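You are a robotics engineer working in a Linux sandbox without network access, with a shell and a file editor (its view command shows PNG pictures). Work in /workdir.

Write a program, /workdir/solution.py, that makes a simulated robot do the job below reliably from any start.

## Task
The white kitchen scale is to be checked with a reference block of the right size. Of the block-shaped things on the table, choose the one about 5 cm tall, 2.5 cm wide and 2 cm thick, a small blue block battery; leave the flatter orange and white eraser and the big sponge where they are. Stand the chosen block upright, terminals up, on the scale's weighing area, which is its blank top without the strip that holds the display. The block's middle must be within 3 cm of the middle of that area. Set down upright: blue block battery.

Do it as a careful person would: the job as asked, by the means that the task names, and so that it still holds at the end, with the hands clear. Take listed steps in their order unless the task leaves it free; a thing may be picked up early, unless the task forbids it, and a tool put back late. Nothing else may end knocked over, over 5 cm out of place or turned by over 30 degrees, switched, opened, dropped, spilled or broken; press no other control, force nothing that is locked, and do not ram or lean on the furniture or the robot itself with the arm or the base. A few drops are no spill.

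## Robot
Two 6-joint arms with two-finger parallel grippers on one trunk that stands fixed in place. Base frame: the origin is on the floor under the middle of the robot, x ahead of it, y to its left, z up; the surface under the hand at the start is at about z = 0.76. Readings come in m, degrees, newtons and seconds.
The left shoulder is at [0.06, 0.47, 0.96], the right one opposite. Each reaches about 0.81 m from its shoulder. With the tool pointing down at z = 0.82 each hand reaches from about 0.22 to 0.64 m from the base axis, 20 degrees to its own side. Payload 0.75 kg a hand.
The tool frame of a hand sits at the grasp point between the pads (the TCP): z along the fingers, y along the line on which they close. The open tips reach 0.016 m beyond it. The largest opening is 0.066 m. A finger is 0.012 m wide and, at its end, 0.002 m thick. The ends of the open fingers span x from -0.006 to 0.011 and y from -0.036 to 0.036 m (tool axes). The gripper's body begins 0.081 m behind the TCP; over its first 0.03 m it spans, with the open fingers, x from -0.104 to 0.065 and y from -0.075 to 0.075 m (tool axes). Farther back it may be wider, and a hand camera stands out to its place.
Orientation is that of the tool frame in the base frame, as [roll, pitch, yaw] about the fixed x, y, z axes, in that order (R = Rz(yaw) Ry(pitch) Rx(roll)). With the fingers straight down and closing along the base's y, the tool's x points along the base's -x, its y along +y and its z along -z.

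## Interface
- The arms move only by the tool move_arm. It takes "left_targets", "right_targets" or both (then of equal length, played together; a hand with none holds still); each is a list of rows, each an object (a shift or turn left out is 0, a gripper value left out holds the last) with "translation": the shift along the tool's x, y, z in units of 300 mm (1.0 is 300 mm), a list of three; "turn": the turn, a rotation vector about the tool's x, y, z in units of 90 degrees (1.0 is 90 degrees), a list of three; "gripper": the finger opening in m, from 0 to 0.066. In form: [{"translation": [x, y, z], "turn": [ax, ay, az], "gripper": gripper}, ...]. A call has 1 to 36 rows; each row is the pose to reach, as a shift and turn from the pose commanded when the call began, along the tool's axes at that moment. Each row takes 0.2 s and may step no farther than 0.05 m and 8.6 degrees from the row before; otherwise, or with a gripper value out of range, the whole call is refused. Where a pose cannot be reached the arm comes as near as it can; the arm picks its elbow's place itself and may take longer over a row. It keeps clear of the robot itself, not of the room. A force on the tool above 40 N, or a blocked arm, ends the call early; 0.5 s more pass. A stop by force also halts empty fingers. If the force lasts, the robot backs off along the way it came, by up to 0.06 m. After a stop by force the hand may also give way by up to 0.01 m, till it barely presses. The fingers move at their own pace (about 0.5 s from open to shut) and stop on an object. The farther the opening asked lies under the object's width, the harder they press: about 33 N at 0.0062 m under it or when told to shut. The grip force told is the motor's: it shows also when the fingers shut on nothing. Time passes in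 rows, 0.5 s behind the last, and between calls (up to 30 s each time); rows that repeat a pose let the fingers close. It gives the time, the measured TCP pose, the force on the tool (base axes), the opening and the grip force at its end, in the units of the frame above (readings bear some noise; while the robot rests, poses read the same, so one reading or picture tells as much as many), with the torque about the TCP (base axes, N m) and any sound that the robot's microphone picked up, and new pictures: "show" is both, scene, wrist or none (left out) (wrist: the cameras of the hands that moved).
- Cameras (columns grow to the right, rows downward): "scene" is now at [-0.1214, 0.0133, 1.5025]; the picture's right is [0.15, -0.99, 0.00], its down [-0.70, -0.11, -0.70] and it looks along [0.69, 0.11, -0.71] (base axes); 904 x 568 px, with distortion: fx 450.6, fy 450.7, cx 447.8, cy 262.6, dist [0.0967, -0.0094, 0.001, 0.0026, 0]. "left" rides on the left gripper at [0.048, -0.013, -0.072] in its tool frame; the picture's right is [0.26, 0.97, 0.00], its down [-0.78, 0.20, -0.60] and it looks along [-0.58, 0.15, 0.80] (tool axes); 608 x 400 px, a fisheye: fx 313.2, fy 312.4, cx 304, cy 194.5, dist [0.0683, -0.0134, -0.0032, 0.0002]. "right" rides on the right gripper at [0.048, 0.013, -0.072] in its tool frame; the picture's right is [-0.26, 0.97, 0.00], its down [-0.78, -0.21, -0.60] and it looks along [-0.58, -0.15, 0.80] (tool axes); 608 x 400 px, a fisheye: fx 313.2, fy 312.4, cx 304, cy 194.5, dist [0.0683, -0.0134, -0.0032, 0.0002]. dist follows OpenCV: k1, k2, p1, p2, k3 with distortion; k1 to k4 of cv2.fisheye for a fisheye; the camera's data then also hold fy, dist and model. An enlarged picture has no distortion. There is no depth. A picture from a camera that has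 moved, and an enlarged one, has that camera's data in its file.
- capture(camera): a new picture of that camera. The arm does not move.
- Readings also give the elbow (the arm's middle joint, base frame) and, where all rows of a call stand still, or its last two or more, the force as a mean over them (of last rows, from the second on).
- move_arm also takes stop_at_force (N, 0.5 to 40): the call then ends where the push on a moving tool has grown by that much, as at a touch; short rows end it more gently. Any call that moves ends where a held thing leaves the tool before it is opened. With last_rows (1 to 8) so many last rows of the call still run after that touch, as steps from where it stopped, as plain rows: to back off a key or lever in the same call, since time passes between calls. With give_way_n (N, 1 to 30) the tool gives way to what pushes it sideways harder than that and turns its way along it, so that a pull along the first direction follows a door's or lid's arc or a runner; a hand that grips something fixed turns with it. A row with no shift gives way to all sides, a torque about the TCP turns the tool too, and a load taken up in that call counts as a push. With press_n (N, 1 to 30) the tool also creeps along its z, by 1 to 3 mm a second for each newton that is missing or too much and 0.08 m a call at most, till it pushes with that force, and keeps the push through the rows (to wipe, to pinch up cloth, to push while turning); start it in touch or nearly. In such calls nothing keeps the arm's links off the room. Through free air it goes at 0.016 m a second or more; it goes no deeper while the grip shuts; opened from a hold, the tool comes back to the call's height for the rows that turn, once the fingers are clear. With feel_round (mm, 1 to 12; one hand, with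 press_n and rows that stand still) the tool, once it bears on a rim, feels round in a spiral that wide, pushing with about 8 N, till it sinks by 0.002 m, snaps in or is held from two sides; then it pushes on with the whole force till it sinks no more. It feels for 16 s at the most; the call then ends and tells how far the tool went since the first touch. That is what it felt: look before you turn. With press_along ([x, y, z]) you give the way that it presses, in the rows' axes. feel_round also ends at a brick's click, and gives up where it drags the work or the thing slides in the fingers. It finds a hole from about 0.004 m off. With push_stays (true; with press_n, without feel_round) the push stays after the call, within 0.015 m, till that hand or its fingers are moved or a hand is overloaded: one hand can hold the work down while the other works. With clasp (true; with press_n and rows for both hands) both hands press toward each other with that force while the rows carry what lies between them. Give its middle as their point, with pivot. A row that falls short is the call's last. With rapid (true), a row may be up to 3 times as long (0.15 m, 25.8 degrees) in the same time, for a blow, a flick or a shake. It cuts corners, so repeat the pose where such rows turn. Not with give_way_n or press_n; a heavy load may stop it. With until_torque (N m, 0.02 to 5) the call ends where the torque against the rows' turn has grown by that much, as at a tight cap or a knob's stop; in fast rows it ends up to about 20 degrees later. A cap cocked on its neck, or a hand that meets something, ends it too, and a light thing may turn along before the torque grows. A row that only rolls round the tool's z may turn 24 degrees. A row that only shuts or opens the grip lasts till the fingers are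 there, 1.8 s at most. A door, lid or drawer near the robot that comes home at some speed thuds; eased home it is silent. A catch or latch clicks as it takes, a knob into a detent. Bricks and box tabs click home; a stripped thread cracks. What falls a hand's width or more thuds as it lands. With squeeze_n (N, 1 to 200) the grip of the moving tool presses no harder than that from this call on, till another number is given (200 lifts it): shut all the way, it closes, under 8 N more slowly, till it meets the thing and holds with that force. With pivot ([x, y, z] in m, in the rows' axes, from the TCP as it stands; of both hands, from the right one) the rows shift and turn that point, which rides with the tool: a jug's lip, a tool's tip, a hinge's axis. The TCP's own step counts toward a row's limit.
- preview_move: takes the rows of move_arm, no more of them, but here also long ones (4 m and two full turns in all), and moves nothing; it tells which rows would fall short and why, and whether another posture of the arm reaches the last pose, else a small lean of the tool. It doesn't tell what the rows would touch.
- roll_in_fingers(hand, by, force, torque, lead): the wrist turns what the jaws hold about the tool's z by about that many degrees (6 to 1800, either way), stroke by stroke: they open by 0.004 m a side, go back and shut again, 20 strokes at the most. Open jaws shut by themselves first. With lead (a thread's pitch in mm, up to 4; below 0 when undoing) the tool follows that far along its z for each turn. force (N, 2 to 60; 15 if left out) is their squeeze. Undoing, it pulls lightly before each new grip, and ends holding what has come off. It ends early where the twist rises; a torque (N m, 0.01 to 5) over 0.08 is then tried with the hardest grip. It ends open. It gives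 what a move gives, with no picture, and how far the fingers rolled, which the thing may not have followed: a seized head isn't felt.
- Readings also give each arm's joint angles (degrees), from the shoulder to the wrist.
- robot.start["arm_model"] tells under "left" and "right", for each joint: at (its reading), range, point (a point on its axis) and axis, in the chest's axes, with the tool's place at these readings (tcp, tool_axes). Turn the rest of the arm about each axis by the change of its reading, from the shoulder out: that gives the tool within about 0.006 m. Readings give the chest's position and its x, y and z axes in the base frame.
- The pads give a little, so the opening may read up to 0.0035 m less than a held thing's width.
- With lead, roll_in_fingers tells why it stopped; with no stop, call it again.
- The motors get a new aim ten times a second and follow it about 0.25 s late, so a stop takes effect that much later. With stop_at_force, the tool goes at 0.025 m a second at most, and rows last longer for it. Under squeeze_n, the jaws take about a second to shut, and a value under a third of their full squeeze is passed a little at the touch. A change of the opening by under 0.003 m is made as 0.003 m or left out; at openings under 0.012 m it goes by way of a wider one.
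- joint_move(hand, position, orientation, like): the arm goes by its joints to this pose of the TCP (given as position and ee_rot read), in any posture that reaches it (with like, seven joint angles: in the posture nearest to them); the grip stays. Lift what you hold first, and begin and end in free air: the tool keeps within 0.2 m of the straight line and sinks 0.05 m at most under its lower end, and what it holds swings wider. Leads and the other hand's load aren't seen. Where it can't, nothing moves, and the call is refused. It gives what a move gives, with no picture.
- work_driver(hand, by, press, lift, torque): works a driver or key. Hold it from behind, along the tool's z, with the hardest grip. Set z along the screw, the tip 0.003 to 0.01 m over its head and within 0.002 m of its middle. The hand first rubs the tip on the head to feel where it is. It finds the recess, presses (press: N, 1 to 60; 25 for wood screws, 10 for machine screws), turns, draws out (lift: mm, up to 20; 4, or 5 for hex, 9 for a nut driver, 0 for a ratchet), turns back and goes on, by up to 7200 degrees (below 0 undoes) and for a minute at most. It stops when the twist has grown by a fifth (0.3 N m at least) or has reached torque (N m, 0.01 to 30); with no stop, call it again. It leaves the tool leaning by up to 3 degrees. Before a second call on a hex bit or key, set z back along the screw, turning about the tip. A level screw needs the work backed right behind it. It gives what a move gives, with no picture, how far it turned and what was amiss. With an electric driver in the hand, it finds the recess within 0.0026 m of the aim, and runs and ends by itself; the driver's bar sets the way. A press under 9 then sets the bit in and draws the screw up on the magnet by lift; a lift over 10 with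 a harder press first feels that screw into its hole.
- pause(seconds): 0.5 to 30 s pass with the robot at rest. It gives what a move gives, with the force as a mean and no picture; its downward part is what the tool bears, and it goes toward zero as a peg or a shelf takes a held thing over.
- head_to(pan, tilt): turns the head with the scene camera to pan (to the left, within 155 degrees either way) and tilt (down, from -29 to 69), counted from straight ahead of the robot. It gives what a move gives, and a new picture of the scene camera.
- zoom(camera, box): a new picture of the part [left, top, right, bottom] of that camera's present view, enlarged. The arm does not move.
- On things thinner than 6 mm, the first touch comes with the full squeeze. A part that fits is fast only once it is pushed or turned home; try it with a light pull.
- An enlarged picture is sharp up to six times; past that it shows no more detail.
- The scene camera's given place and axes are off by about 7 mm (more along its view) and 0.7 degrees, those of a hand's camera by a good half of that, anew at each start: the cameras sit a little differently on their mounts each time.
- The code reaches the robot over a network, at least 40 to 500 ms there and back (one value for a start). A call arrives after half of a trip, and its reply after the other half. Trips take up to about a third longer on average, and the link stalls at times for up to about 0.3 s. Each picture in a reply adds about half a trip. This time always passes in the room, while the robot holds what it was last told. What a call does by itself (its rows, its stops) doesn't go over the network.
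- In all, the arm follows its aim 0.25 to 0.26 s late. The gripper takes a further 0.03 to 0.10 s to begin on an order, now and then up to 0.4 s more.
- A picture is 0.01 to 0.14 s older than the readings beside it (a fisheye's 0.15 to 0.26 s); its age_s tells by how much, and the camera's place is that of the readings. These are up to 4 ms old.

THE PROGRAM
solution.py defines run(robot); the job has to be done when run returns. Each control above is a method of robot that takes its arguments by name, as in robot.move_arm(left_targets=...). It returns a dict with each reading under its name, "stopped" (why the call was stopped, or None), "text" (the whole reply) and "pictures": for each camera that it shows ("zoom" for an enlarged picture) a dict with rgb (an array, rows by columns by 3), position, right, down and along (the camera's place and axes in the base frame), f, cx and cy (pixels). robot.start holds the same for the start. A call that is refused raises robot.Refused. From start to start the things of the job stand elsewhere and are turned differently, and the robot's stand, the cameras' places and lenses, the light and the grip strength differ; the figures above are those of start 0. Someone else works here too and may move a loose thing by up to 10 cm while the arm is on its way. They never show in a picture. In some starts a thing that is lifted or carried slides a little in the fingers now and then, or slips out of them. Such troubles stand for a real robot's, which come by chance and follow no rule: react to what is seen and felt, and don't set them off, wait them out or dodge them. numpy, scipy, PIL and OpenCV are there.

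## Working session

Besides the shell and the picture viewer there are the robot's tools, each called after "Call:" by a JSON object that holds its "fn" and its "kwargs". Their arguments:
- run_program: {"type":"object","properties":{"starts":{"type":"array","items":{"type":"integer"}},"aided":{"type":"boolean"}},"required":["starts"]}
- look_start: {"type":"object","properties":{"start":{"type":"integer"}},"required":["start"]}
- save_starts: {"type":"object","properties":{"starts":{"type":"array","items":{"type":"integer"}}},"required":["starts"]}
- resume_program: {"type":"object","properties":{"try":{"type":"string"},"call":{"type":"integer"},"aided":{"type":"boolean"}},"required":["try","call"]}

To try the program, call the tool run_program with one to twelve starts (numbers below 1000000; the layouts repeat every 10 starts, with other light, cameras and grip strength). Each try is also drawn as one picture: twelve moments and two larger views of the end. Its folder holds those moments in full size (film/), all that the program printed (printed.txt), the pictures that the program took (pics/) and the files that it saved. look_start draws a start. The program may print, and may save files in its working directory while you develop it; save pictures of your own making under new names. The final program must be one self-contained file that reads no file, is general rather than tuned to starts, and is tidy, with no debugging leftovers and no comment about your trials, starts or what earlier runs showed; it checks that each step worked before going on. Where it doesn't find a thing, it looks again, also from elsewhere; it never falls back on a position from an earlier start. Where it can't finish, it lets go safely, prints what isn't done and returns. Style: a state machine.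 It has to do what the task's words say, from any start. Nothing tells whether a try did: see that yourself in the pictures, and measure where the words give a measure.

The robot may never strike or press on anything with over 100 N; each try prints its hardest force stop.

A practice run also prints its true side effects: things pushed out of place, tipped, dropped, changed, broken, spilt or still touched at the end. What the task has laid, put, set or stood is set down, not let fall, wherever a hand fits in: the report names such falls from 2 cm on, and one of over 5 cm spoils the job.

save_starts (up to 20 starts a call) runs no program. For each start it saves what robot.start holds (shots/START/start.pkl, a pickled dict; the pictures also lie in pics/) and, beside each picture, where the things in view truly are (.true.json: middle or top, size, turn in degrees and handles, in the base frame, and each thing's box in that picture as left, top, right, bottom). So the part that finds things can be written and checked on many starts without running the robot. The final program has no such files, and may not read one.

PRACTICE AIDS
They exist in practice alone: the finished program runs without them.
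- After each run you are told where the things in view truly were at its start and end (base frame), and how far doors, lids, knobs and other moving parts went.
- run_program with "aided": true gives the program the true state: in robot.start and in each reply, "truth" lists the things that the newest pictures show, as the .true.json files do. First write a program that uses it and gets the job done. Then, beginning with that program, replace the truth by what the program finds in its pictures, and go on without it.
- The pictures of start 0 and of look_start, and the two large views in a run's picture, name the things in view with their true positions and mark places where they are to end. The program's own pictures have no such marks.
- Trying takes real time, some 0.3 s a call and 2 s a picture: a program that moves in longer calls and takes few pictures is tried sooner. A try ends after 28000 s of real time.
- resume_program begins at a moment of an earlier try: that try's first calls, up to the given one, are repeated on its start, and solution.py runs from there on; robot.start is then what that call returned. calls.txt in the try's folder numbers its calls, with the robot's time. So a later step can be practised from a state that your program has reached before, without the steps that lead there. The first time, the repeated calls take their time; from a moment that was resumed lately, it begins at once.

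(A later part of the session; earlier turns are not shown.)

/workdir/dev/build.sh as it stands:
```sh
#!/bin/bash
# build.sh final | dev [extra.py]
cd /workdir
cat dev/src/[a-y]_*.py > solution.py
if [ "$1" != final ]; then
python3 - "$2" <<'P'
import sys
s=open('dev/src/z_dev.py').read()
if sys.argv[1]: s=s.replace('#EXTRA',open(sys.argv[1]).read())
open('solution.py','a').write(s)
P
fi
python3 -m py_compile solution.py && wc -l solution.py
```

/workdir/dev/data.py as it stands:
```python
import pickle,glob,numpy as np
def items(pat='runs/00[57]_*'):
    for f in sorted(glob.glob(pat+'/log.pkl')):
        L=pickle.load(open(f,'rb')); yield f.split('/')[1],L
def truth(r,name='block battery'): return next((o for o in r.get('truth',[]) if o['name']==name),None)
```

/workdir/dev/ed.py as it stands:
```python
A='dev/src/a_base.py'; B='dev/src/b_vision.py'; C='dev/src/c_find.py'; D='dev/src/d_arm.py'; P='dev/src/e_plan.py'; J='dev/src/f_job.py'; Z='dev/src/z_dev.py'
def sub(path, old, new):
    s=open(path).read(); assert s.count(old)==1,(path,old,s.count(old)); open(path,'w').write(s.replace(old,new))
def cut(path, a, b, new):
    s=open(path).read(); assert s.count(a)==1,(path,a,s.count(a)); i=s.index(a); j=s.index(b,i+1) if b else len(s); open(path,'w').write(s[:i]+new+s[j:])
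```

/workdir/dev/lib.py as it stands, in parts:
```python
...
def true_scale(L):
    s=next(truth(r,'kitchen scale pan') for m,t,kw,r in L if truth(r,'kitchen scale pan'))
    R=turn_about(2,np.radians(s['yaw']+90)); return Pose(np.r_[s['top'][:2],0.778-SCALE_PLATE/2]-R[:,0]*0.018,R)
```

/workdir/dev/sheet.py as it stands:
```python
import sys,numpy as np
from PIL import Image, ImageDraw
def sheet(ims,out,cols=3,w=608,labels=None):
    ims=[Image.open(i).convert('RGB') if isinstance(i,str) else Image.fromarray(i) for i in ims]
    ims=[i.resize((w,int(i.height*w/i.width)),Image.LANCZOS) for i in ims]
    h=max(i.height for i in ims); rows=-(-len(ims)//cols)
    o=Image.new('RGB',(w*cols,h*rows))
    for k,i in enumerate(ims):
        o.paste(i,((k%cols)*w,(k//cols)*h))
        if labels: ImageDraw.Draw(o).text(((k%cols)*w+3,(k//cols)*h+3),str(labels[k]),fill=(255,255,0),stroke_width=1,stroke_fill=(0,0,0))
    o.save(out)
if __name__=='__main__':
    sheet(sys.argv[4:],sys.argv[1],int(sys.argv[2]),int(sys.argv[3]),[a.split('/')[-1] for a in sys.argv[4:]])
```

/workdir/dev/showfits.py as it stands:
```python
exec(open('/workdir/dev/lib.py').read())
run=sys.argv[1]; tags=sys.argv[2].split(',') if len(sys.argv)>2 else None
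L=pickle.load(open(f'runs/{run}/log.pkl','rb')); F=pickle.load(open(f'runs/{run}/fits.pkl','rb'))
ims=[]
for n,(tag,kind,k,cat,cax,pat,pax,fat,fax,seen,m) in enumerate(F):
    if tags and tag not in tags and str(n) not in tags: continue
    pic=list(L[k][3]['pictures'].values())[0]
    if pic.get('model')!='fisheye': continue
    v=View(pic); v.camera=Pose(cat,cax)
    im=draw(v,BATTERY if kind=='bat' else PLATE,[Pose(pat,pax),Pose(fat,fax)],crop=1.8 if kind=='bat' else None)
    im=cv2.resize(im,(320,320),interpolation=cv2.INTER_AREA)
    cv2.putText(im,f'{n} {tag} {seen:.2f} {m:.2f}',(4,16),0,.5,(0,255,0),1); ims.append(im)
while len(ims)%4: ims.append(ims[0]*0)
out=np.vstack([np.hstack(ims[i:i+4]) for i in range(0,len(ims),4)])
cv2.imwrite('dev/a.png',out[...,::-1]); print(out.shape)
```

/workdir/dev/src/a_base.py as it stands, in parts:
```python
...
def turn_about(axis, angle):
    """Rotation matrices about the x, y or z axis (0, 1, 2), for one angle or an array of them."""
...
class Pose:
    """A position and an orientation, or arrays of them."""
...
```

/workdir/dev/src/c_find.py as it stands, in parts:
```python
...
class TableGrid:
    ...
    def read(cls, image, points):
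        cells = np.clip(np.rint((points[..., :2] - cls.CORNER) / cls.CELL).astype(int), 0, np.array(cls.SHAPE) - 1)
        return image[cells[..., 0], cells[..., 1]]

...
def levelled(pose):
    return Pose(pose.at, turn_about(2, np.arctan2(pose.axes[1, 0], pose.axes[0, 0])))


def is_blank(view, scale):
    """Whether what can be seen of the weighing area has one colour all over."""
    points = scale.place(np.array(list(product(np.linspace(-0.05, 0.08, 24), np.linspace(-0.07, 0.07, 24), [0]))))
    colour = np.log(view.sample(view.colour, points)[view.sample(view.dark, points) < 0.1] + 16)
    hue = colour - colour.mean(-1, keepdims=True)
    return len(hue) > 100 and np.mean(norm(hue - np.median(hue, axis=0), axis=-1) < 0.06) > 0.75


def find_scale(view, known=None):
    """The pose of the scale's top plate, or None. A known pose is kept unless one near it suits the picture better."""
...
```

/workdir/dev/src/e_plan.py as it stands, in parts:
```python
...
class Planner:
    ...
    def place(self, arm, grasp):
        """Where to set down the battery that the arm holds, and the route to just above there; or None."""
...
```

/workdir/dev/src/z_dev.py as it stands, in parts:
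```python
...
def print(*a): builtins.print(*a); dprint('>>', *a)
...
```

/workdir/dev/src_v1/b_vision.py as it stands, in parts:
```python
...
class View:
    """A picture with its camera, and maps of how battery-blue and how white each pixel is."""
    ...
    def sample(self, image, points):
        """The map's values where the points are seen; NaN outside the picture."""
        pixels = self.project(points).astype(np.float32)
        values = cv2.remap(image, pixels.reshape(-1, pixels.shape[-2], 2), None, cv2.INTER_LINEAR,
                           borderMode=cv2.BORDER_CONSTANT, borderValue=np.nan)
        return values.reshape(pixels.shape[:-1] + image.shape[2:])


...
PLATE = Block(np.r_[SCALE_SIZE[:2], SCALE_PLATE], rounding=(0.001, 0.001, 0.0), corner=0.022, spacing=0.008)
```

```bash
cd /workdir; cat > dev/t14.py <<'E'
exec(open('/workdir/dev/lib.py').read())
def share(view, scale):
    points = scale.place(np.array(list(product(np.linspace(-0.05, 0.08, 24), np.linspace(-0.07, 0.07, 24), [0]))))
    colour = np.log(view.sample(view.colour, points)[view.sample(view.dark, points) < 0.1] + 16)
    hue = colour - colour.mean(-1, keepdims=True); d=norm(hue - np.median(hue, axis=0), axis=-1)
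    return [round(float(np.mean(d < x)),2) for x in (0.04,0.06,0.1)]
last=[]
_s=PLATE.search
def s2(*a):
    f=_s(*a); last.append(f); return f
PLATE.search=s2
for run in sorted(glob.glob('runs/00[79]_start*')+glob.glob('runs/011_start*')):
    L=pickle.load(open(f'{run}/log.pkl','rb')); ts=true_scale(L)
    pics=[p for m,t,kw,r in L for cam,p in r.get('pictures',{}).items() if t=='survey' and not(cam=='zoom' and kw['box'][3]-kw['box'][1]<120)]
    for p in pics[-2:]:
        v=View(p); s=find_scale(v); f=last[-1]
        print(run[5:],s is not None,round(f.matched*f.seen,2),share(v,levelled(f.pose)),'mat',share(v,Pose(np.array([0.647,-0.263,0.776]),np.eye(3))),'tray',share(v,Pose(np.array([0.716,-0.5,0.776]),turn_about(2,1.57))))
E
python3 dev/t14.py 2>/dev/null
```

```text
007_start11 True 0.77 [1.0, 1.0, 1.0] mat [0.15, 0.59, 0.67] tray [0.5, 0.67, 0.88]
007_start12 True 0.81 [1.0, 1.0, 1.0] mat [0.14, 0.28, 0.59] tray [0.0, 0.05, 0.24]
007_start13 True 0.84 [1.0, 1.0, 1.0] mat [0.57, 0.64, 0.68] tray [0.36, 0.52, 0.7]
007_start15 True 0.77 [1.0, 1.0, 1.0] mat [0.12, 0.27, 0.65] tray [0.0, 0.01, 0.15]
007_start16 True 0.79 [1.0, 1.0, 1.0] mat [0.12, 0.26, 0.65] tray [0.0, 0.07, 0.25]
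007_start18 True 0.95 [1.0, 1.0, 1.0] mat [0.52, 0.56, 0.59] tray [0.35, 0.6, 0.82]
007_start4 True 0.78 [1.0, 1.0, 1.0] mat [0.36, 0.49, 0.71] tray [0.34, 0.49, 0.68]
007_start6 True 0.84 [1.0, 1.0, 1.0] mat [0.11, 0.25, 0.64] tray [0.0, 0.13, 0.2]
007_start8 True 0.81 [1.0, 1.0, 1.0] mat [0.12, 0.51, 0.57] tray [0.3, 0.57, 0.78]
007_start9 True 0.77 [1.0, 1.0, 1.0] mat [0.15, 0.29, 0.66] tray [0.0, 0.33, 0.38]
009_start0 True 0.88 [0.9, 0.91, 0.92] mat [0.53, 0.59, 0.62] tray [0.43, 0.58, 0.81]
009_start0 True 1.0 [0.91, 0.92, 0.92] mat [0.57, 0.59, 0.61] tray [0.52, 0.63, 0.75]
009_start5 True 0.77 [0.92, 0.93, 0.95] mat [0.11, 0.27, 0.62] tray [0.04, 0.04, 0.07]
009_start5 True 0.77 [0.93, 0.94, 0.96] mat [0.07, 0.19, 0.52] tray [0.0, 0.13, 0.17]
011_start1 True 0.8 [0.91, 0.92, 0.93] mat [0.18, 0.3, 0.55] tray [0.4, 0.65, 0.87]
011_start1 True 1.0 [0.93, 0.93, 0.94] mat [0.07, 0.1, 0.42] tray [0.44, 0.51, 0.63]
011_start11 True 0.77 [1.0, 1.0, 1.0] mat [0.16, 0.58, 0.67] tray [0.49, 0.66, 0.89]
011_start11 True 1.0 [1.0, 1.0, 1.0] mat [0.54, 0.56, 0.58] tray [0.57, 0.63, 0.7]
011_start5 True 0.81 [0.89, 0.9, 0.91] mat [0.12, 0.25, 0.62] tray [0.02, 0.04, 0.07]
011_start5 True 1.0 [0.91, 0.91, 0.92] mat [0.08, 0.19, 0.51] tray [0.0, 0.11, 0.17]
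011_start9 False 0.44 [0.9, 0.93, 0.97] mat [0.15, 0.28, 0.66] tray [0.0, 0.33, 0.37]
011_start9 True 1.0 [0.91, 0.91, 0.92] mat [0.16, 0.49, 0.55] tray [0.31, 0.35, 0.43]
```

```bash
cd /workdir; python3 - <<'E'
exec(open('dev/ed.py').read())
sub(C,'axis=-1) < 0.06) > 0.75','axis=-1) < 0.045) > 0.72')
E
cat > dev/sum.py <<'E'
import sys,glob,re
for d in sorted(glob.glob(f'/workdir/runs/{sys.argv[1]}_start*'),key=lambda s:int(s.split('start')[1])):
    if len(sys.argv)>2 and d.split('start')[1] not in sys.argv[2:]: continue
    T=open(d+'/out.txt').read().split('\n'); print('==',d.split('/')[-1])
    seq=[]; prev=None
    for i,l in enumerate(T):
        m=re.match(r'\[(\w+)\] t=([\d.]+) cpu=([\d.]+) (\w+) q=(\[.*?\]) gap=(\S+) bat=(.*)',l)
        if m:
            s=m.group(1); seq.append(s[:4])
            if s=='survey': print('  survey',m.group(2),m.group(7)[:110], '|', T[i-1].strip()[:30])
            if s=='grip': print('  grip',m.group(4),m.group(5),tilt,m.group(6),m.group(7).split('T')[-1])
            if s=='carry': lastq=m.group(5)
        elif l.startswith('   tilt'): tilt=l.split(' err')[0].strip()
        elif l.startswith('     touch'): print('  ',lastq,re.sub(r'\[.*\] Fz',lambda m:str(m.group(0).count(',')+1)+' steps Fz',l.strip()))
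        elif l.startswith(('>>','Trace','  File')) or 'Error' in l: print('  ',l[:170])
    print('  ',' '.join(seq)[:400])
E
dev/build.sh dev
```

```text
1285 solution.py
```

Call:
{"fn": "run_program", "kwargs": {"starts": [11,9,2,3,4,7], "aided": true}}

```text
start 11: the program ran to its end; ended at 65 s after 47 calls; force stops 0; side effects: none; picture: runs/012_start11/film.png
truly, at the start (base frame, m): block battery middle [0.42, 0.166, 0.784], turned 85.0 degrees; kitchen scale pan top [0.438, -0.05, 0.778], turned -90.0 degrees; kitchen scale tare button middle [0.334, -0.105, 0.779], slid to -0.0 (shut 0.0, open 0.002); kitchen scale middle [0.42, -0.05, 0.769], turned -90.0 degrees; pencil eraser middle [0.37, 0.23, 0.766], turned -90.0 degrees; banana peel card middle [0.595, -0.025, 0.762], turned -59.0 degrees; light bulb card middle [0.59, -0.165, 0.762], turned -57.0 degrees; sponge middle [0.43, 0.35, 0.776]; cracked cup card middle [0.625, -0.095, 0.762], turned -89.0 degrees; bottle card middle [0.635, -0.235, 0.762], turned -119.0 degrees; teddy card middle [0.588, 0.261, 0.762], turned -92.0 degrees; apple core card middle [0.6, -0.3, 0.762], turned -82.0 degrees; toothbrush card middle [0.685, -0.155, 0.762], turned -99.0 degrees; battery card middle [0.589, 0.292, 0.762], turned -91.0 degrees; tomato card middle [0.622, 0.258, 0.762], turned -105.0 degrees
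truly, at the end (base frame, m): block battery middle [0.431, -0.052, 0.802], turned -20.0 degrees; kitchen scale pan top [0.438, -0.05, 0.778], turned -90.0 degrees; sponge middle [0.43, 0.35, 0.776]; pencil eraser middle [0.37, 0.23, 0.766], turned -90.0 degrees; kitchen scale tare button middle [0.334, -0.105, 0.779], slid to -0.0 (shut 0.0, open 0.002); battery card middle [0.589, 0.292, 0.762], turned -91.0 degrees; apple core card middle [0.6, -0.3, 0.762], turned -82.0 degrees; teddy card middle [0.588, 0.261, 0.762], turned -92.0 degrees; tomato card middle [0.622, 0.258, 0.762], turned -105.0 degrees; fish bone card middle [0.671, -0.426, 0.763], turned -83.0 degrees; plaster card middle [0.671, -0.475, 0.763], turned -89.0 degrees
truly, parts that move: kitchen scale tare button slides from 0 (shut) to 2 (open) mm: -0 at the start, -0 to -0 on the way, -0 at the end
Done: the battery stands on the scale, 7 mm from the middle of the weighing area.

start 9: the program ran to its end; ended at 155 s after 112 calls; force stops 0; side effects: none; picture: runs/012_start9/film.png
truly, at the start (base frame, m): block battery middle [0.507, 0.188, 0.784], turned 101.0 degrees; kitchen scale pan top [0.438, -0.15, 0.778], turned -90.0 degrees; kitchen scale tare button middle [0.334, -0.205, 0.779], slid to -0.0 (shut 0.0, open 0.002); sponge middle [0.43, 0.25, 0.776]; kitchen scale middle [0.42, -0.15, 0.769], turned -90.0 degrees; pencil eraser middle [0.37, 0.13, 0.766], turned -90.0 degrees; battery card middle [0.589, 0.192, 0.762], turned -91.0 degrees; teddy card middle [0.588, 0.161, 0.762], turned -92.0 degrees; banana peel card middle [0.595, -0.125, 0.762], turned -59.0 degrees; tomato card middle [0.622, 0.158, 0.762], turned -105.0 degrees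; light bulb card middle [0.59, -0.265, 0.762], turned -57.0 degrees; cracked cup card middle [0.625, -0.195, 0.762], turned -89.0 degrees; cigarette end card middle [0.725, 0.13, 0.762], turned -121.0 degrees; bottle card middle [0.635, -0.335, 0.762], turned -119.0 degrees; toothbrush card middle [0.685, -0.255, 0.762], turned -99.0 degrees
truly, at the end (base frame, m): block battery middle [0.443, -0.153, 0.802], turned 70.0 degrees; kitchen scale pan top [0.438, -0.15, 0.778], turned -90.0 degrees; sponge middle [0.43, 0.25, 0.776]; kitchen scale tare button middle [0.334, -0.205, 0.779], slid to -0.0 (shut 0.0, open 0.002); kitchen scale middle [0.42, -0.15, 0.769], turned -90.0 degrees; apple core card middle [0.6, -0.4, 0.762], turned -82.0 degrees; pencil eraser middle [0.37, 0.13, 0.766], turned -90.0 degrees; light bulb card middle [0.59, -0.265, 0.762], turned -57.0 degrees; bottle card middle [0.635, -0.335, 0.762], turned -119.0 degrees; battery card middle [0.589, 0.192, 0.762], turned -91.0 degrees; fish bone card middle [0.671, -0.527, 0.763], turned -83.0 degrees
truly, parts that move: kitchen scale tare button slides from 0 (shut) to 2 (open) mm: -0 at the start, -0 to -0 on the way, -0 at the end
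Done: the battery stands on the scale, 5 mm from the middle of the weighing area.

start 2: the program ran to its end; ended at 63 s after 48 calls; force stops 0; side effects: none; picture: runs/012_start2/film.png
truly, at the start (base frame, m): block battery middle [0.507, 0.115, 0.784], turned -164.0 degrees; kitchen scale pan top [0.438, -0.15, 0.778], turned -90.0 degrees; kitchen scale tare button middle [0.334, -0.205, 0.779], slid to -0.0 (shut 0.0, open 0.002); kitchen scale middle [0.42, -0.15, 0.769], turned -90.0 degrees; pencil eraser middle [0.37, 0.13, 0.766], turned -90.0 degrees; banana peel card middle [0.595, -0.125, 0.762], turned -59.0 degrees; sponge middle [0.43, 0.25, 0.776]; light bulb card middle [0.59, -0.265, 0.762], turned -57.0 degrees; cracked cup card middle [0.625, -0.195, 0.762], turned -89.0 degrees; bottle card middle [0.635, -0.335, 0.762], turned -119.0 degrees; teddy card middle [0.588, 0.161, 0.762], turned -92.0 degrees; toothbrush card middle [0.685, -0.255, 0.762], turned -99.0 degrees
truly, at the end (base frame, m): block battery middle [0.444, -0.149, 0.802], turned 129.0 degrees; kitchen scale pan top [0.438, -0.15, 0.778], turned -90.0 degrees; sponge middle [0.43, 0.25, 0.776]; kitchen scale tare button middle [0.334, -0.205, 0.779], slid to -0.0 (shut 0.0, open 0.002); kitchen scale middle [0.42, -0.15, 0.769], turned -90.0 degrees; apple core card middle [0.6, -0.4, 0.762], turned -82.0 degrees; pencil eraser middle [0.37, 0.13, 0.766], turned -90.0 degrees; light bulb card middle [0.59, -0.265, 0.762], turned -57.0 degrees; bottle card middle [0.635, -0.335, 0.762], turned -119.0 degrees; battery card middle [0.589, 0.192, 0.762], turned -91.0 degrees
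truly, parts that move: kitchen scale tare button slides from 0 (shut) to 2 (open) mm: -0 at the start, -0 to -0 on the way, -0 at the end
Done: the battery stands on the scale, 5 mm from the middle of the weighing area.

start 3: the program ran to its end; ended at 54 s after 48 calls; force stops 0; side effects: none; picture: runs/012_start3/film.png
truly, at the start (base frame, m): block battery middle [0.37, 0.125, 0.784], turned 49.0 degrees; kitchen scale pan top [0.438, -0.05, 0.778], turned -90.0 degrees; kitchen scale tare button middle [0.334, -0.105, 0.779], slid to -0.0 (shut 0.0, open 0.002); kitchen scale middle [0.42, -0.05, 0.769], turned -90.0 degrees; pencil eraser middle [0.37, 0.23, 0.766], turned -90.0 degrees; sponge middle [0.43, 0.35, 0.776]; banana peel card middle [0.595, -0.025, 0.762], turned -59.0 degrees; light bulb card middle [0.59, -0.165, 0.762], turned -57.0 degrees; cracked cup card middle [0.625, -0.095, 0.762], turned -89.0 degrees; teddy card middle [0.588, 0.261, 0.762], turned -92.0 degrees; battery card middle [0.589, 0.292, 0.762], turned -91.0 degrees; bottle card middle [0.635, -0.235, 0.762], turned -119.0 degrees; apple core card middle [0.6, -0.3, 0.762], turned -82.0 degrees; tomato card middle [0.622, 0.258, 0.762], turned -105.0 degrees; toothbrush card middle [0.685, -0.155, 0.762], turned -99.0 degrees
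truly, at the end (base frame, m): block battery middle [0.435, -0.05, 0.802], turned 29.0 degrees; kitchen scale pan top [0.438, -0.05, 0.778], turned -90.0 degrees; sponge middle [0.43, 0.35, 0.776]; pencil eraser middle [0.37, 0.23, 0.766], turned -90.0 degrees; battery card middle [0.589, 0.292, 0.762], turned -91.0 degrees; kitchen scale tare button middle [0.334, -0.105, 0.779], slid to -0.0 (shut 0.0, open 0.002); apple core card middle [0.6, -0.3, 0.762], turned -82.0 degrees; teddy card middle [0.588, 0.261, 0.762], turned -92.0 degrees; tomato card middle [0.622, 0.258, 0.762], turned -105.0 degrees; fish bone card middle [0.671, -0.427, 0.763], turned -83.0 degrees; plaster card middle [0.671, -0.476, 0.763], turned -89.0 degrees
truly, parts that move: kitchen scale tare button slides from 0 (shut) to 2 (open) mm: -0 at the start, -0 to -0 on the way, -0 at the end
Done: the battery stands on the scale, 4 mm from the middle of the weighing area.

start 4: the program ran to its end; ended at 81 s after 63 calls; force stops 0; side effects: none; picture: runs/012_start4/film.png
truly, at the start (base frame, m): block battery middle [0.365, 0.121, 0.784], turned -11.0 degrees; kitchen scale pan top [0.488, -0.05, 0.778], turned -90.0 degrees; pencil eraser middle [0.42, 0.23, 0.766], turned -90.0 degrees; kitchen scale tare button middle [0.384, -0.105, 0.779], slid to -0.0 (shut 0.0, open 0.002); sponge middle [0.48, 0.35, 0.776]; kitchen scale middle [0.47, -0.05, 0.769], turned -90.0 degrees; teddy card middle [0.638, 0.261, 0.762], turned -92.0 degrees; battery card middle [0.639, 0.292, 0.762], turned -91.0 degrees; tomato card middle [0.672, 0.258, 0.762], turned -105.0 degrees; light bulb card middle [0.64, -0.165, 0.762], turned -57.0 degrees; banana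 peel card middle [0.645, -0.025, 0.762], turned -59.0 degrees; cracked cup card middle [0.675, -0.095, 0.762], turned -89.0 degrees
truly, at the end (base frame, m): block battery middle [0.489, -0.047, 0.802], turned -19.0 degrees; kitchen scale pan top [0.488, -0.05, 0.778], turned -90.0 degrees; sponge middle [0.48, 0.35, 0.776]; pencil eraser middle [0.42, 0.23, 0.766], turned -90.0 degrees; kitchen scale tare button middle [0.384, -0.105, 0.779], slid to -0.0 (shut 0.0, open 0.002); battery card middle [0.639, 0.292, 0.762], turned -91.0 degrees; apple core card middle [0.65, -0.3, 0.762], turned -82.0 degrees; teddy card middle [0.638, 0.261, 0.762], turned -92.0 degrees
truly, parts that move: kitchen scale tare button slides from 0 (shut) to 2 (open) mm: -0 at the start, -0 to -0 on the way, -0 at the end
Done: the battery stands on the scale, 2 mm from the middle of the weighing area.

start 7: the program ran to its end; ended at 86 s after 50 calls; force stops 0; side effects: none; picture: runs/012_start7/film.png
truly, at the start (base frame, m): block battery middle [0.506, 0.204, 0.784], turned -19.0 degrees; kitchen scale pan top [0.438, -0.1, 0.778], turned -90.0 degrees; sponge middle [0.43, 0.3, 0.776]; kitchen scale tare button middle [0.334, -0.155, 0.779], slid to -0.0 (shut 0.0, open 0.002); pencil eraser middle [0.37, 0.18, 0.766], turned -90.0 degrees; kitchen scale middle [0.42, -0.1, 0.769], turned -90.0 degrees; battery card middle [0.589, 0.242, 0.762], turned -91.0 degrees; teddy card middle [0.588, 0.211, 0.762], turned -92.0 degrees; tomato card middle [0.622, 0.208, 0.762], turned -105.0 degrees; banana peel card middle [0.595, -0.075, 0.762], turned -59.0 degrees; cigarette end card middle [0.725, 0.18, 0.762], turned -121.0 degrees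; light bulb card middle [0.59, -0.215, 0.762], turned -57.0 degrees; cracked cup card middle [0.625, -0.145, 0.762], turned -89.0 degrees; green recycling bin middle [0.775, 0.247, 0.785], turned -139.0 degrees; bottle card middle [0.635, -0.285, 0.762], turned -119.0 degrees; red hazardous waste bin middle [0.823, 0.279, 0.785], turned -152.0 degrees
truly, at the end (base frame, m): block battery middle [0.433, -0.103, 0.802], turned 21.0 degrees; kitchen scale pan top [0.438, -0.1, 0.778], turned -90.0 degrees; sponge middle [0.43, 0.3, 0.776]; pencil eraser middle [0.37, 0.18, 0.766], turned -90.0 degrees; kitchen scale tare button middle [0.334, -0.155, 0.779], slid to -0.0 (shut 0.0, open 0.002); apple core card middle [0.6, -0.35, 0.762], turned -82.0 degrees; battery card middle [0.589, 0.242, 0.762], turned -91.0 degrees; kitchen scale middle [0.42, -0.1, 0.769], turned -90.0 degrees; light bulb card middle [0.59, -0.215, 0.762], turned -57.0 degrees; teddy card middle [0.588, 0.211, 0.762], turned -92.0 degrees; bottle card middle [0.635, -0.285, 0.762], turned -119.0 degrees; fish bone card middle [0.671, -0.477, 0.763], turned -83.0 degrees
truly, parts that move: kitchen scale tare button slides from 0 (shut) to 2 (open) mm: -0 at the start, -0 to -0 on the way, -0 at the end
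Done: the battery stands on the scale, 6 mm from the middle of the weighing area.
```

```bash
cd /workdir; python3 dev/sum.py 012; grep -h touch runs/012_start*/out.txt | cut -c1-200
```

```text
== 012_start2
  survey 4.8 [503, 116, 783] x-166 z[-0.0, 0.0, 1.0] T[0.507, 0.115, 0.784] y-164.0 t0 | mismatch 293 alt 389
  grip left [-51, 60, 69, 56, 49, -111] tilt 45 cam-low w 17 at [0. 0. 3.] 0.0163 [0.508, 0.115, 0.784] y-164.0 t0
   [-60, 75, 28, 10, 33, -22] touch want 803 got 802 9 steps Fz [3, 4, 4, 7, 3] T[0.444, -0.15, 0.803] y130.0 t4
  survey 61.2 [442, -145, 801] x130 z[-0.01, 0.0, 1.0] T[0.444, -0.149, 0.802] y129.0 t0 | mismatch 66 alt 177
   >> Done: the battery stands on the scale, 5 mm from the middle of the weighing area.
   surv judg plan cali plan appr line grip carr carr set_ with surv judg
== 012_start3
  survey 4.5 [373, 127, 783] x49 z[0.0, -0.01, 1.0] T[0.37, 0.125, 0.784] y49.0 t0 | mismatch 23 alt 158
  grip right [66, 74, 33, -15, 43, 20] tilt 30 cam-low w 17 at [0. 0. 3.] 0.0165 [0.372, 0.123, 0.784] y48.0 t0
   [54, 48, 76, -27, 29, 38] touch want 802 got 801 9 steps Fz [5, 8, 9, 12, 2] T[0.435, -0.05, 0.802] y29.0 t1
  survey 51.7 [433, -48, 801] x28 z[-0.0, -0.01, 1.0] T[0.435, -0.05, 0.802] y29.0 t0 | mismatch 81 alt 208
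   >> Done: the battery stands on the scale, 4 mm from the middle of the weighing area.
   surv judg plan cali plan appr line grip carr carr set_ with surv judg
== 012_start4
  survey 5.0 [358, 123, 783] x-11 z[-0.0, 0.0, 1.0] T[0.365, 0.121, 0.784] y-11.0 t0 | mismatch 50 alt 214
  grip right [60, 69, 42, 18, 41, -32] tilt 30 cam-low w 26 at [0. 0. 3.] 0.0255 [0.362, 0.121, 0.785] y-7.0 t0
   [42, 58, 47, 10, 58, -29] touch want 827 got 825 11 steps Fz [3, 2, 4, 13, 6] T[0.489, -0.046, 0.803] y-20.0 t3
  survey 78.1 [481, -42, 801] x-19 z[-0.0, 0.0, 1.0] T[0.489, -0.047, 0.802] y-19.0 t0 | mismatch 36 alt 161
   >> Done: the battery stands on the scale, 2 mm from the middle of the weighing area.
   surv judg plan cali plan appr line grip carr carr carr carr carr set_ with surv judg
== 012_start7
  survey 5.4 [515, 209, 783] x-22 z[0.0, 0.0, 1.0] T[0.506, 0.204, 0.784] y-19.0 t0 | mismatch 108 alt 269
  grip left [-16, 63, 59, -40, 72, 114] tilt 38 cam-low w 26 at [0. 0. 3.] 0.0254 [0.505, 0.204, 0.784] y-21.0 t0
   [-53, 70, 35, -14, 45, 24] touch want 804 got 800 10 steps Fz [2, 4, 4, 5, 3] T[0.434, -0.105, 0.803] y22.0 t7
  survey 82.1 [435, -104, 801] x23 z[0.0, -0.01, 1.0] T[0.433, -0.103, 0.802] y21.0 t0 | mismatch 24 alt 137
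   >> Done: the battery stands on the scale, 6 mm from the middle of the weighing area.
   surv judg plan cali plan appr line grip carr carr set_ with surv judg
== 012_start9
  survey 4.6 [505, 176, 783] x100 z[0.0, 0.01, 1.0] T[0.507, 0.188, 0.784] y101.0 t0 | mismatch 27 alt 143
  grip left [-44, 49, 88, 70, 37, 62] tilt 45 mount-low w 26 at [ 0.  0. 10.] 0.0254 [0.508, 0.187, 0.784] y100.0 t0
   [-64, 50, 75, 48, 49, 78] touch want 792 got 792 9 steps Fz [5, 7, 9, 9, 3] T[0.388, 0.033, 0.784] y90.0 t0
  survey 94.5 [385, 21, 783] x89 z[0.01, 0.01, 1.0] T[0.388, 0.033, 0.784] y90.0 t0 | mismatch 31 alt 160
  grip right [54, 66, 45, 12, 58, -38] tilt 15 cam-low w 17 at [0. 0. 3.] 0.0166 [0.386, 0.034, 0.784] y90.0 t0
   [36, 42, 81, 13, 45, -39] touch want 805 got 805 10 steps Fz [4, 9, 9, 14, 5] T[0.442, -0.153, 0.802] y70.0 t0
  survey 152.4 [442, -169, 801] x70 z[0.01, 0.01, 1.0] T[0.443, -0.153, 0.802] y70.0 t0 | mismatch -16 alt 100
   >> Done: the battery stands on the scale, 5 mm from the middle of the weighing area.
   surv judg plan cali plan appr line grip carr carr carr carr carr carr set_ with surv judg plan cali plan appr line grip carr carr carr set_ with surv judg
== 012_start11
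  survey 4.8 [422, 158, 783] x85 z[-0.0, 0.0, 1.0] T[0.42, 0.166, 0.784] y85.0 t0 | mismatch 2 alt 120
  grip left [-48, 62, 57, 17, 84, -142] tilt 30 cam-low w 17 at [0. 0. 3.] 0.0164 [0.417, 0.165, 0.784] y85.0 t1
   [-59, 65, 43, 20, 52, -52] touch want 807 got 807 8 steps Fz [3, 4, 6, 7, 2] T[0.431, -0.051, 0.803] y-20.0 t1
  survey 62.5 [432, -57, 801] x-21 z[-0.0, 0.0, 1.0] T[0.431, -0.052, 0.802] y-20.0 t0 | mismatch 48 alt 179
   >> Done: the battery stands on the scale, 7 mm from the middle of the weighing area.
   surv judg plan cali plan appr line grip carr carr set_ with surv judg
     touch want 807 got 807 [810.9, 807.7, 807.2, 801.3, 800.5, 800.0, 799.8, 799.8] Fz [3, 4, 6, 7, 2] T[0.431, -0.051, 0.803] y-20.0 t1
     touch want 803 got 802 [818.6, 816.8, 812.5, 809.2, 805.7, 805.5, 805.5, 805.4, 805.6] Fz [3, 4, 4, 7, 3] T[0.444, -0.15, 0.803] y130.0 t4
     touch want 802 got 801 [816.9, 811.6, 809.8, 804.8, 803.0, 802.4, 802.4, 802.4, 802.7] Fz [5, 8, 9, 12, 2] T[0.435, -0.05, 0.802] y29.0 t1
     touch want 827 got 825 [845.0, 841.9, 841.6, 837.6, 835.1, 833.8, 830.4, 829.3, 829.3, 829.1, 829.3] Fz [3, 2, 4, 13, 6] T[0.489, -0.046, 0.803] y-20.0 t3
     touch want 804 got 800 [810.3, 810.4, 806.8, 800.8, 801.1, 795.7, 795.3, 794.7, 794.8, 794.5] Fz [2, 4, 4, 5, 3] T[0.434, -0.105, 0.803] y22.0 t7
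     touch want 792 got 792 [815.0, 811.2, 808.6, 804.0, 801.1, 800.9, 800.7, 800.4, 800.5] Fz [5, 7, 9, 9, 3] T[0.388, 0.033, 0.784] y90.0 t0
     touch want 805 got 805 [821.1, 816.1, 814.6, 809.0, 806.7, 803.0, 802.9, 802.9, 802.8, 802.8] Fz [4, 9, 9, 14, 5] T[0.442, -0.153, 0.802] y70.0 t0
```

```bash
cd /workdir; for s in 4 7 9; do echo == $s; sed -n '/^\[line_up/,/^\[set_down/p' runs/012_start$s/out.txt | head -42 | cut -c1-175 | sed 's/bat=.*\] T/T/'; done; grep -E '^\[(plan|appr|cali)' runs/012_start7/out.txt | cut -c1-60
```

```text
== 4
[line_up] t=23.1 cpu=0.7 right q=[59, 60, 52, 17, 40, -29] gap=0.066 T[0.365, 0.121, 0.784] y-11.0 t0
     move n=4 z=781.7 e=[ 0.4 -2.2 -3.8] dq=[-0.1  0.2  0.2 -0.2 -0.  -0.2]
     fit bat d=[-0.6 -1.   0.8] [ 0.  -0.1  0.9] seen 1.00 m 0.87 -> [357, 123, 783] x-7 z[-0.0, -0.01, 1.0] T[0.365, 0.121, 0.784] y-11.0 t0
     move n=1 z=785.2 e=[-2.3 -0.6 -1.1] dq=[ 0.1  0.  -0.   0.2  0.6 -0.3]
     fit bat d=[ 0.2  0.2 -0.5] [ 0.  -0.   0.3] seen 1.00 m 0.89 -> [357, 123, 783] x-7 z[-0.0, -0.01, 1.0] T[0.365, 0.121, 0.784] y-11.0 t0
     fit bat d=[-3.1 -0.1  0.1] [ 1.8 -0.6  0.9] seen 1.00 m 0.74 -> [354, 123, 783] x-6 z[-0.01, -0.04, 1.0] T[0.362, 0.121, 0.785] y-7.0 t0
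[grip] t=31.9 cpu=1.2 right q=[60, 69, 42, 18, 41, -32] gap=0.0255 T[0.362, 0.121, 0.785] y-7.0 t0
     move n=3 z=819.2 e=[-1.2 -0.9 -0.8] dq=[ 0.1 -0.1  0.3 -0.2  0.1  0. ]
     fit bat d=[ -0.7  -1.6 -12.6] [10.4 -0.9 -0.2] seen 1.00 m 0.79 -> [352, 120, 804] x-6 z[-0.02, -0.21, 0.98] T[0.36, 0.118, 0.804] y-6.0 t11
[carry] t=34.6 cpu=1.2 right q=[60, 66, 42, 17, 45, -30] gap=0.0257 T[0.36, 0.119, 0.805] y-6.0 t11
   goal [482, -45, 801] x-30 z[0.0, 0.0, 1.0]
     move n=2 z=833.4 e=[-0.5  0.2 -0.5] dq=[ 0.  -0.1  0.3  0.2 -0.4 -0.3]
     fit bat d=[0.1 0.3 0.1] [ 0.4  0.3 -0.1] seen 1.00 m 0.80 -> [351, 120, 818] x-6 z[-0.02, -0.22, 0.97] T[0.359, 0.119, 0.819] y-6.0 t11
[carry] t=38.4 cpu=1.3 right q=[60, 64, 42, 16, 46, -30] gap=0.0255 T[0.359, 0.119, 0.819] y-6.0 t11
   goal [482, -45, 801] x-20 z[0.0, 0.0, 1.0]
     move n=14 z=837.5 e=[-1.4 -2.3 -2.3] dq=[ 0.  -0.   0.5 -0.2  0.3 -0.4]
     fit bat d=[-0.2 -1.  -7.8] [ 2.  -0.5 -0.3] seen 1.00 m 0.88 -> [480, -48, 815] x-19 z[-0.02, -0.05, 1.0] T[0.487, -0.051, 0.815] y-20.0 t2
[carry] t=44.5 cpu=1.4 right q=[42, 57, 51, 11, 55, -31] gap=0.0255 T[0.487, -0.051, 0.815] y-20.0 t2
   goal [482, -45, 801] x-20 z[0.0, 0.0, 1.0]
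     move n=1 z=845.9 e=[1.  0.7 0.2] dq=[-0.   0.3 -0.6  0.   0.4 -0.2]
     fit bat d=[ 0.8  0.8 -0.3] [-0.2  0.4 -0.2] seen 1.00 m 0.87 -> [481, -47, 823] x-19 z[-0.02, -0.05, 1.0] T[0.488, -0.051, 0.823] y-19.0 t2
[carry] t=47.8 cpu=1.3 right q=[42, 57, 50, 11, 56, -31] gap=0.0255 T[0.488, -0.051, 0.824] y-19.0 t2
   goal [482, -45, 801] x-20 z[0.0, 0.0, 1.0]
     move n=4 z=846.2 e=[ 1.1  1.  -1.5] dq=[ 0.   0.5 -0.7 -0.   0.4 -0. ]
     fit bat d=[-0.4 -0.1 -3.3] [ 3.6 -1.3 -0.1] seen 1.00 m 0.77 -> [482, -44, 820] x-19 z[-0.04, -0.09, 1.0] T[0.489, -0.048, 0.824] y-20.0 t1
[carry] t=52.0 cpu=1.1 right q=[42, 58, 47, 10, 58, -29] gap=0.0255 T[0.489, -0.048, 0.824] y-20.0 t1
   goal [482, -45, 801] x-20 z[0.0, 0.0, 1.0]
     move n=1 z=840.3 e=[ 1.  -0.3 -0.3] dq=[-0.1  0.1 -0.1  0.2  0.  -0.3]
     touch want 827 got 825 [845.0, 841.9, 841.6, 837.6, 835.1, 833.8, 830.4, 829.3, 829.3, 829.1, 829.3] Fz [3, 2, 4, 13, 6] T[0.489, -0.046, 0.803] y-20.0 t3
     fit bat d=[ 0.1  0.4 -1.1] [ 0.5 -0.2 -0.2] seen 1.00 m 0.79 -> [482, -42, 798] x-19 z[-0.03, -0.04, 1.0] T[0.489, -0.046, 0.803] y-20.0 t3
[set_down] t=67.8 cpu=0.6 right q=[43, 63, 43, 7, 62, -27] gap=0.0615 T[0.489, -0.047, 0.802] y-19.0 t0
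== 7
[line_up] t=29.6 cpu=0.3 left q=[-14, 59, 58, -38, 77, 113] gap=0.066 T[0.506, 0.204, 0.784] y-19.0 t0
     move n=5 z=784.8 e=[-1.3  1.3 -1. ] dq=[ 0.   0.1  0.   0.4  0.1 -0.4]
     fit bat d=[ 0.2  0.3 -0.1] [-0.  -0.  -0.8] seen 1.00 m 0.97 -> [515, 209, 783] x-24 z[0.0, 0.0, 1.0] T[0.506, 0.204, 0.784] y-19.0 t0
     fit bat d=[-0.6  0.1 -0. ] [-0.7  0.5 -0.9] seen 1.00 m 0.89 -> [514, 209, 783] x-24 z[0.01, 0.01, 1.0] T[0.505, 0.204, 0.784] y-21.0 t0
[grip] t=38.0 cpu=1.0 left q=[-16, 63, 59, -40, 72, 114] gap=0.0254 T[0.505, 0.204, 0.784] y-21.0 t0
     move n=3 z=814.6 e=[-0.5  0.6 -1.5] dq=[-0.   0.1 -0.   0.3  0.  -0. ]
     fit bat d=[ 0.3 -0.2  0.2] [-1.4  0.6 -0.4] seen 1.00 m 0.93 -> [514, 209, 813] x-24 z[0.02, 0.03, 1.0] T[0.505, 0.205, 0.816] y-21.0 t1
[carry] t=41.6 cpu=1.3 left q=[-16, 59, 59, -39, 75, 112] gap=0.0254 T[0.505, 0.205, 0.816] y-21.0 t0
   goal [440, -100, 801] x20 z[0.0, 0.0, 1.0]
     move n=21 z=822.7 e=[ 0.7  0.6 -3.5] dq=[ 0.1  0.5 -0.6  0.1  0.3  0. ]
     fit bat d=[-0.3 -0.9 -1.5] [-5.1 -1.7 -0.2] seen 1.00 m 0.89 -> [440, -100, 820] x19 z[-0.03, 0.1, 0.99] T[0.436, -0.105, 0.826] y22.0 t2
[carry] t=50.4 cpu=1.4 left q=[-53, 70, 35, -14, 45, 24] gap=0.0254 T[0.436, -0.105, 0.826] y22.0 t2
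   goal [440, -100, 801] x20 z[0.0, 0.0, 1.0]
     move n=2 z=816.3 e=[-0.6  0.8 -1.5] dq=[ 0.   0.3 -0.4 -0.   0.6  0.2]
     touch want 804 got 800 [810.3, 810.4, 806.8, 800.8, 801.1, 795.7, 795.3, 794.7, 794.8, 794.5] Fz [2, 4, 4, 5, 3] T[0.434, -0.105, 0.803] y22.0 t7
     fit bat d=[-0.3 -0.1 -0.3] [-1.1 -0.3 -0. ] seen 1.00 m 0.89 -> [439, -100, 797] x19 z[-0.01, 0.03, 1.0] T[0.434, -0.105, 0.803] y22.0 t7
[set_down] t=69.9 cpu=0.6 left q=[-54, 76, 26, -10, 53, 21] gap=0.0614 T[0.433, -0.103, 0.802] y21.0 t0
== 9
[line_up] t=25.8 cpu=0.4 left q=[-48, 42, 93, 66, 41, 64] gap=0.066 T[0.507, 0.188, 0.784] y101.0 t0
     move n=4 z=791.2 e=[ 0.4  0.1 -0.6] dq=[ 0.   0.  -0.   0.1 -0.2 -0.2]
     fit bat d=[-0.1  1.3  0.4] [ 0.  0. -0.] seen 1.00 m 0.75 -> [507, 175, 782] x100 z[0.02, 0.01, 1.0] T[0.507, 0.188, 0.784] y101.0 t0
     fit bat d=[ 0.4 -1.1  0.6] [ 0.5 -0.2 -0.4] seen 1.00 m 0.75 -> [507, 174, 783] x100 z[0.02, 0.01, 1.0] T[0.508, 0.187, 0.784] y100.0 t0
[grip] t=31.7 cpu=1.0 left q=[-44, 49, 88, 70, 37, 62] gap=0.0254 T[0.508, 0.187, 0.784] y100.0 t0
     move n=3 z=817.7 e=[-0.5 -0.  -2.2] dq=[ 0.   0.3  0.1  0.3 -0.2 -0.6]
     fit bat d=[-0.2 -0.1  0.4] [-0.  -0.  -0.2] seen 1.00 m 0.82 -> [507, 175, 809] x100 z[0.02, 0.01, 1.0] T[0.506, 0.188, 0.81] y100.0 t0
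[carry] t=34.2 cpu=1.1 left q=[-44, 45, 88, 65, 38, 68] gap=0.0254 T[0.506, 0.188, 0.81] y100.0 t0
   goal [438, -166, 801] x40 z[0.0, 0.0, 1.0]
     move n=21 z=831.6 e=[-1.4  1.1 -1.4] dq=[ 0.  -0.2  0.6 -0.4 -0.1  0.3]
     fit bat d=[ 0.6 -1.9 -0.4] [-5.  -4.  -0.4] seen 1.00 m 0.99 -> [437, -166, 823] x39 z[-0.07, 0.08, 0.99] T[0.43, -0.148, 0.82] y39.0 t2
[carry] t=41.3 cpu=1.4 left q=[-60, 73, 30, 11, 34, 157] gap=0.0254 T[0.43, -0.148, 0.82] y39.0 t1
   goal [438, -166, 801] x40 z[0.0, 0.0, 1.0]
     move n=19 z=813.8 e=[-1.3 -0.7 -1.5] dq=[-0.2  0.2 -0.1 -0.   0.1 -0.3]
     fit bat d=[-1.9  0.5  0.2] [-0.1  6.2 -0.2] seen 1.00 m 0.81 -> [387, 20, 805] x90 z[0.1, -0.01, 0.99] T[0.384, 0.035, 0.805] y90.0 t5
[carry] t=52.3 cpu=5.1 left q=[-64, 50, 75, 48, 48, 77] gap=0.0254 T[0.383, 0.035, 0.805] y90.0 t5
   goal [390, 20, 783] x90 z[0.0, 0.0, 1.0]
     move n=2 z=827.8 e=[ 0.4 -0.1  0. ] dq=[ 0.   0.1 -0.3 -0.2  0.2  0.2]
     fit bat d=[-0.1 -0.4  0.5] [-0.1  0.1 -0.2] seen 1.00 m 0.81 -> [387, 19, 820] x90 z[0.11, -0.01, 0.99] T[0.383, 0.034, 0.819] y90.0 t5
[carry] t=55.5 cpu=1.1 left q=[-64, 49, 75, 47, 50, 79] gap=0.0254 T[0.384, 0.034, 0.819] y90.0 t5
   goal [438, -166, 801] x40 z[0.0, 0.0, 1.0]
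     move n=19 z=832.5 e=[ 0.9  0.9 -0.4] dq=[ 0.1  0.   0.1  0.  -0.1  0.1]
     fit bat d=[ 1.5 -1.5 -0.7] [-4.6 -3.8 -0.3] seen 1.00 m 0.99 -> [440, -166, 824] x39 z[-0.08, 0.08, 0.99] T[0.434, -0.147, 0.82] y40.0 t1
[carry] t=62.2 cpu=1.3 left q=[-60, 73, 29, 12, 34, 157] gap=0.0254 T[0.434, -0.147, 0.821] y40.0 t1
   goal [438, -166, 801] x40 z[0.0, 0.0, 1.0]
     move n=19 z=814.5 e=[-1.8 -0.3 -1.1] dq=[-0.1  0.2 -0.2 -0.7  0.2  0.8]
     fit bat d=[-1.9  0.2 -0.4] [-0.   5.8 -0. ] seen 1.00 m 0.80 -> [386, 20, 805] x89 z[0.1, -0.01, 0.99] T[0.383, 0.035, 0.805] y90.0 t6
[carry] t=69.1 cpu=1.3 left q=[-64, 50, 75, 48, 49, 78] gap=0.0254 T[0.383, 0.035, 0.805] y90.0 t6
   goal [390, 20, 783] x90 z[0.0, 0.0, 1.0]
     move n=2 z=807.1 e=[ 0.6 -1.8  1.6] dq=[-0.   0.1 -0.6 -0.5  0.3  0.4]
     touch want 792 got 792 [815.0, 811.2, 808.6, 804.0, 801.1, 800.9, 800.7, 800.4, 800.5] Fz [5, 7, 9, 9, 3] T[0.388, 0.033, 0.784] y90.0 t0
     fit bat d=[-0.8 -0.2  1.1] [ 0.1  1.5 -0.1] seen 1.00 m 0.75 -> [389, 19, 784] x89 z[0.02, -0.01, 1.0] T[0.388, 0.033, 0.784] y90.0 t0
[set_down] t=82.6 cpu=0.5 left q=[-66, 54, 77, 60, 48, 64] gap=0.0614 T[0.388, 0.033, 0.784] y90.0 t0
[line_up] t=112.0 cpu=0.3 right q=[53, 60, 48, 11, 61, -39] gap=0.066 T[0.388, 0.033, 0.784] y90.0 t0
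     move n=5 z=787.6 e=[-0.2 -1.1  1. ] dq=[-0.1 -0.  -0.1 -0.   0.4 -0.2]
     fit bat d=[0.4 1.  0.1] [ 0.1  0.1 -0.3] seen 1.00 m 0.87 -> [386, 22, 784] x89 z[0.0, 0.0, 1.0] T[0.388, 0.033, 0.784] y90.0 t0
     fit bat d=[-2.1  0.2  0.3] [0.6 0.4 0.8] seen 1.00 m 0.99 -> [384, 22, 784] x90 z[0.01, -0.01, 1.0] T[0.386, 0.034, 0.784] y90.0 t0
[grip] t=118.4 cpu=1.1 right q=[54, 66, 45, 12, 58, -38] gap=0.0166 T[0.386, 0.034, 0.784] y90.0 t0
     move n=3 z=809.4 e=[ -1.8  -3.4 -10.4] dq=[ 0.   0.7  0.5 -0.1 -0.1 -0.1]
     fit bat d=[-0.2  0.1  0.5] [ 0.5 -0.1  0.2] seen 1.00 m 1.00 -> [381, 19, 806] x91 z[0.01, 0.0, 1.0] T[0.384, 0.031, 0.806] y90.0 t1
[carry] t=121.1 cpu=1.2 right q=[54, 64, 44, 11, 61, -38] gap=0.0166 T[0.384, 0.031, 0.807] y90.0 t1
   goal [438, -166, 801] x70 z[0.0, 0.0, 1.0]
[plan] t=5.4 cpu=0.2 left q=[-11, -5, 103, 0, 83, 1] gap=0.0
[calibrate] t=15.8 cpu=1.2 left q=[-58, 26, 76, 0, 58, 0] ga
[plan] t=15.8 cpu=0.2 left q=[-58, 26, 76, 0, 58, 0] gap=0.0
[approach] t=25.6 cpu=1.0 left q=[-11, 57, 58, -37, 78, 113]
```

```bash
cd /workdir; python3 dev/showfits.py 012_start4 grip,carry,set_down && cp dev/a.png dev/b.png && python3 dev/showfits.py 012_start9 grip,carry,set_down && python3 -c "
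import cv2,numpy as np
a=cv2.imread('dev/b.png');b=cv2.imread('dev/a.png');cv2.imwrite('dev/a.png',np.vstack([a[:640],b[:640]]))"
```

```text
(960, 1280, 3)
(1280, 1280, 3)
```

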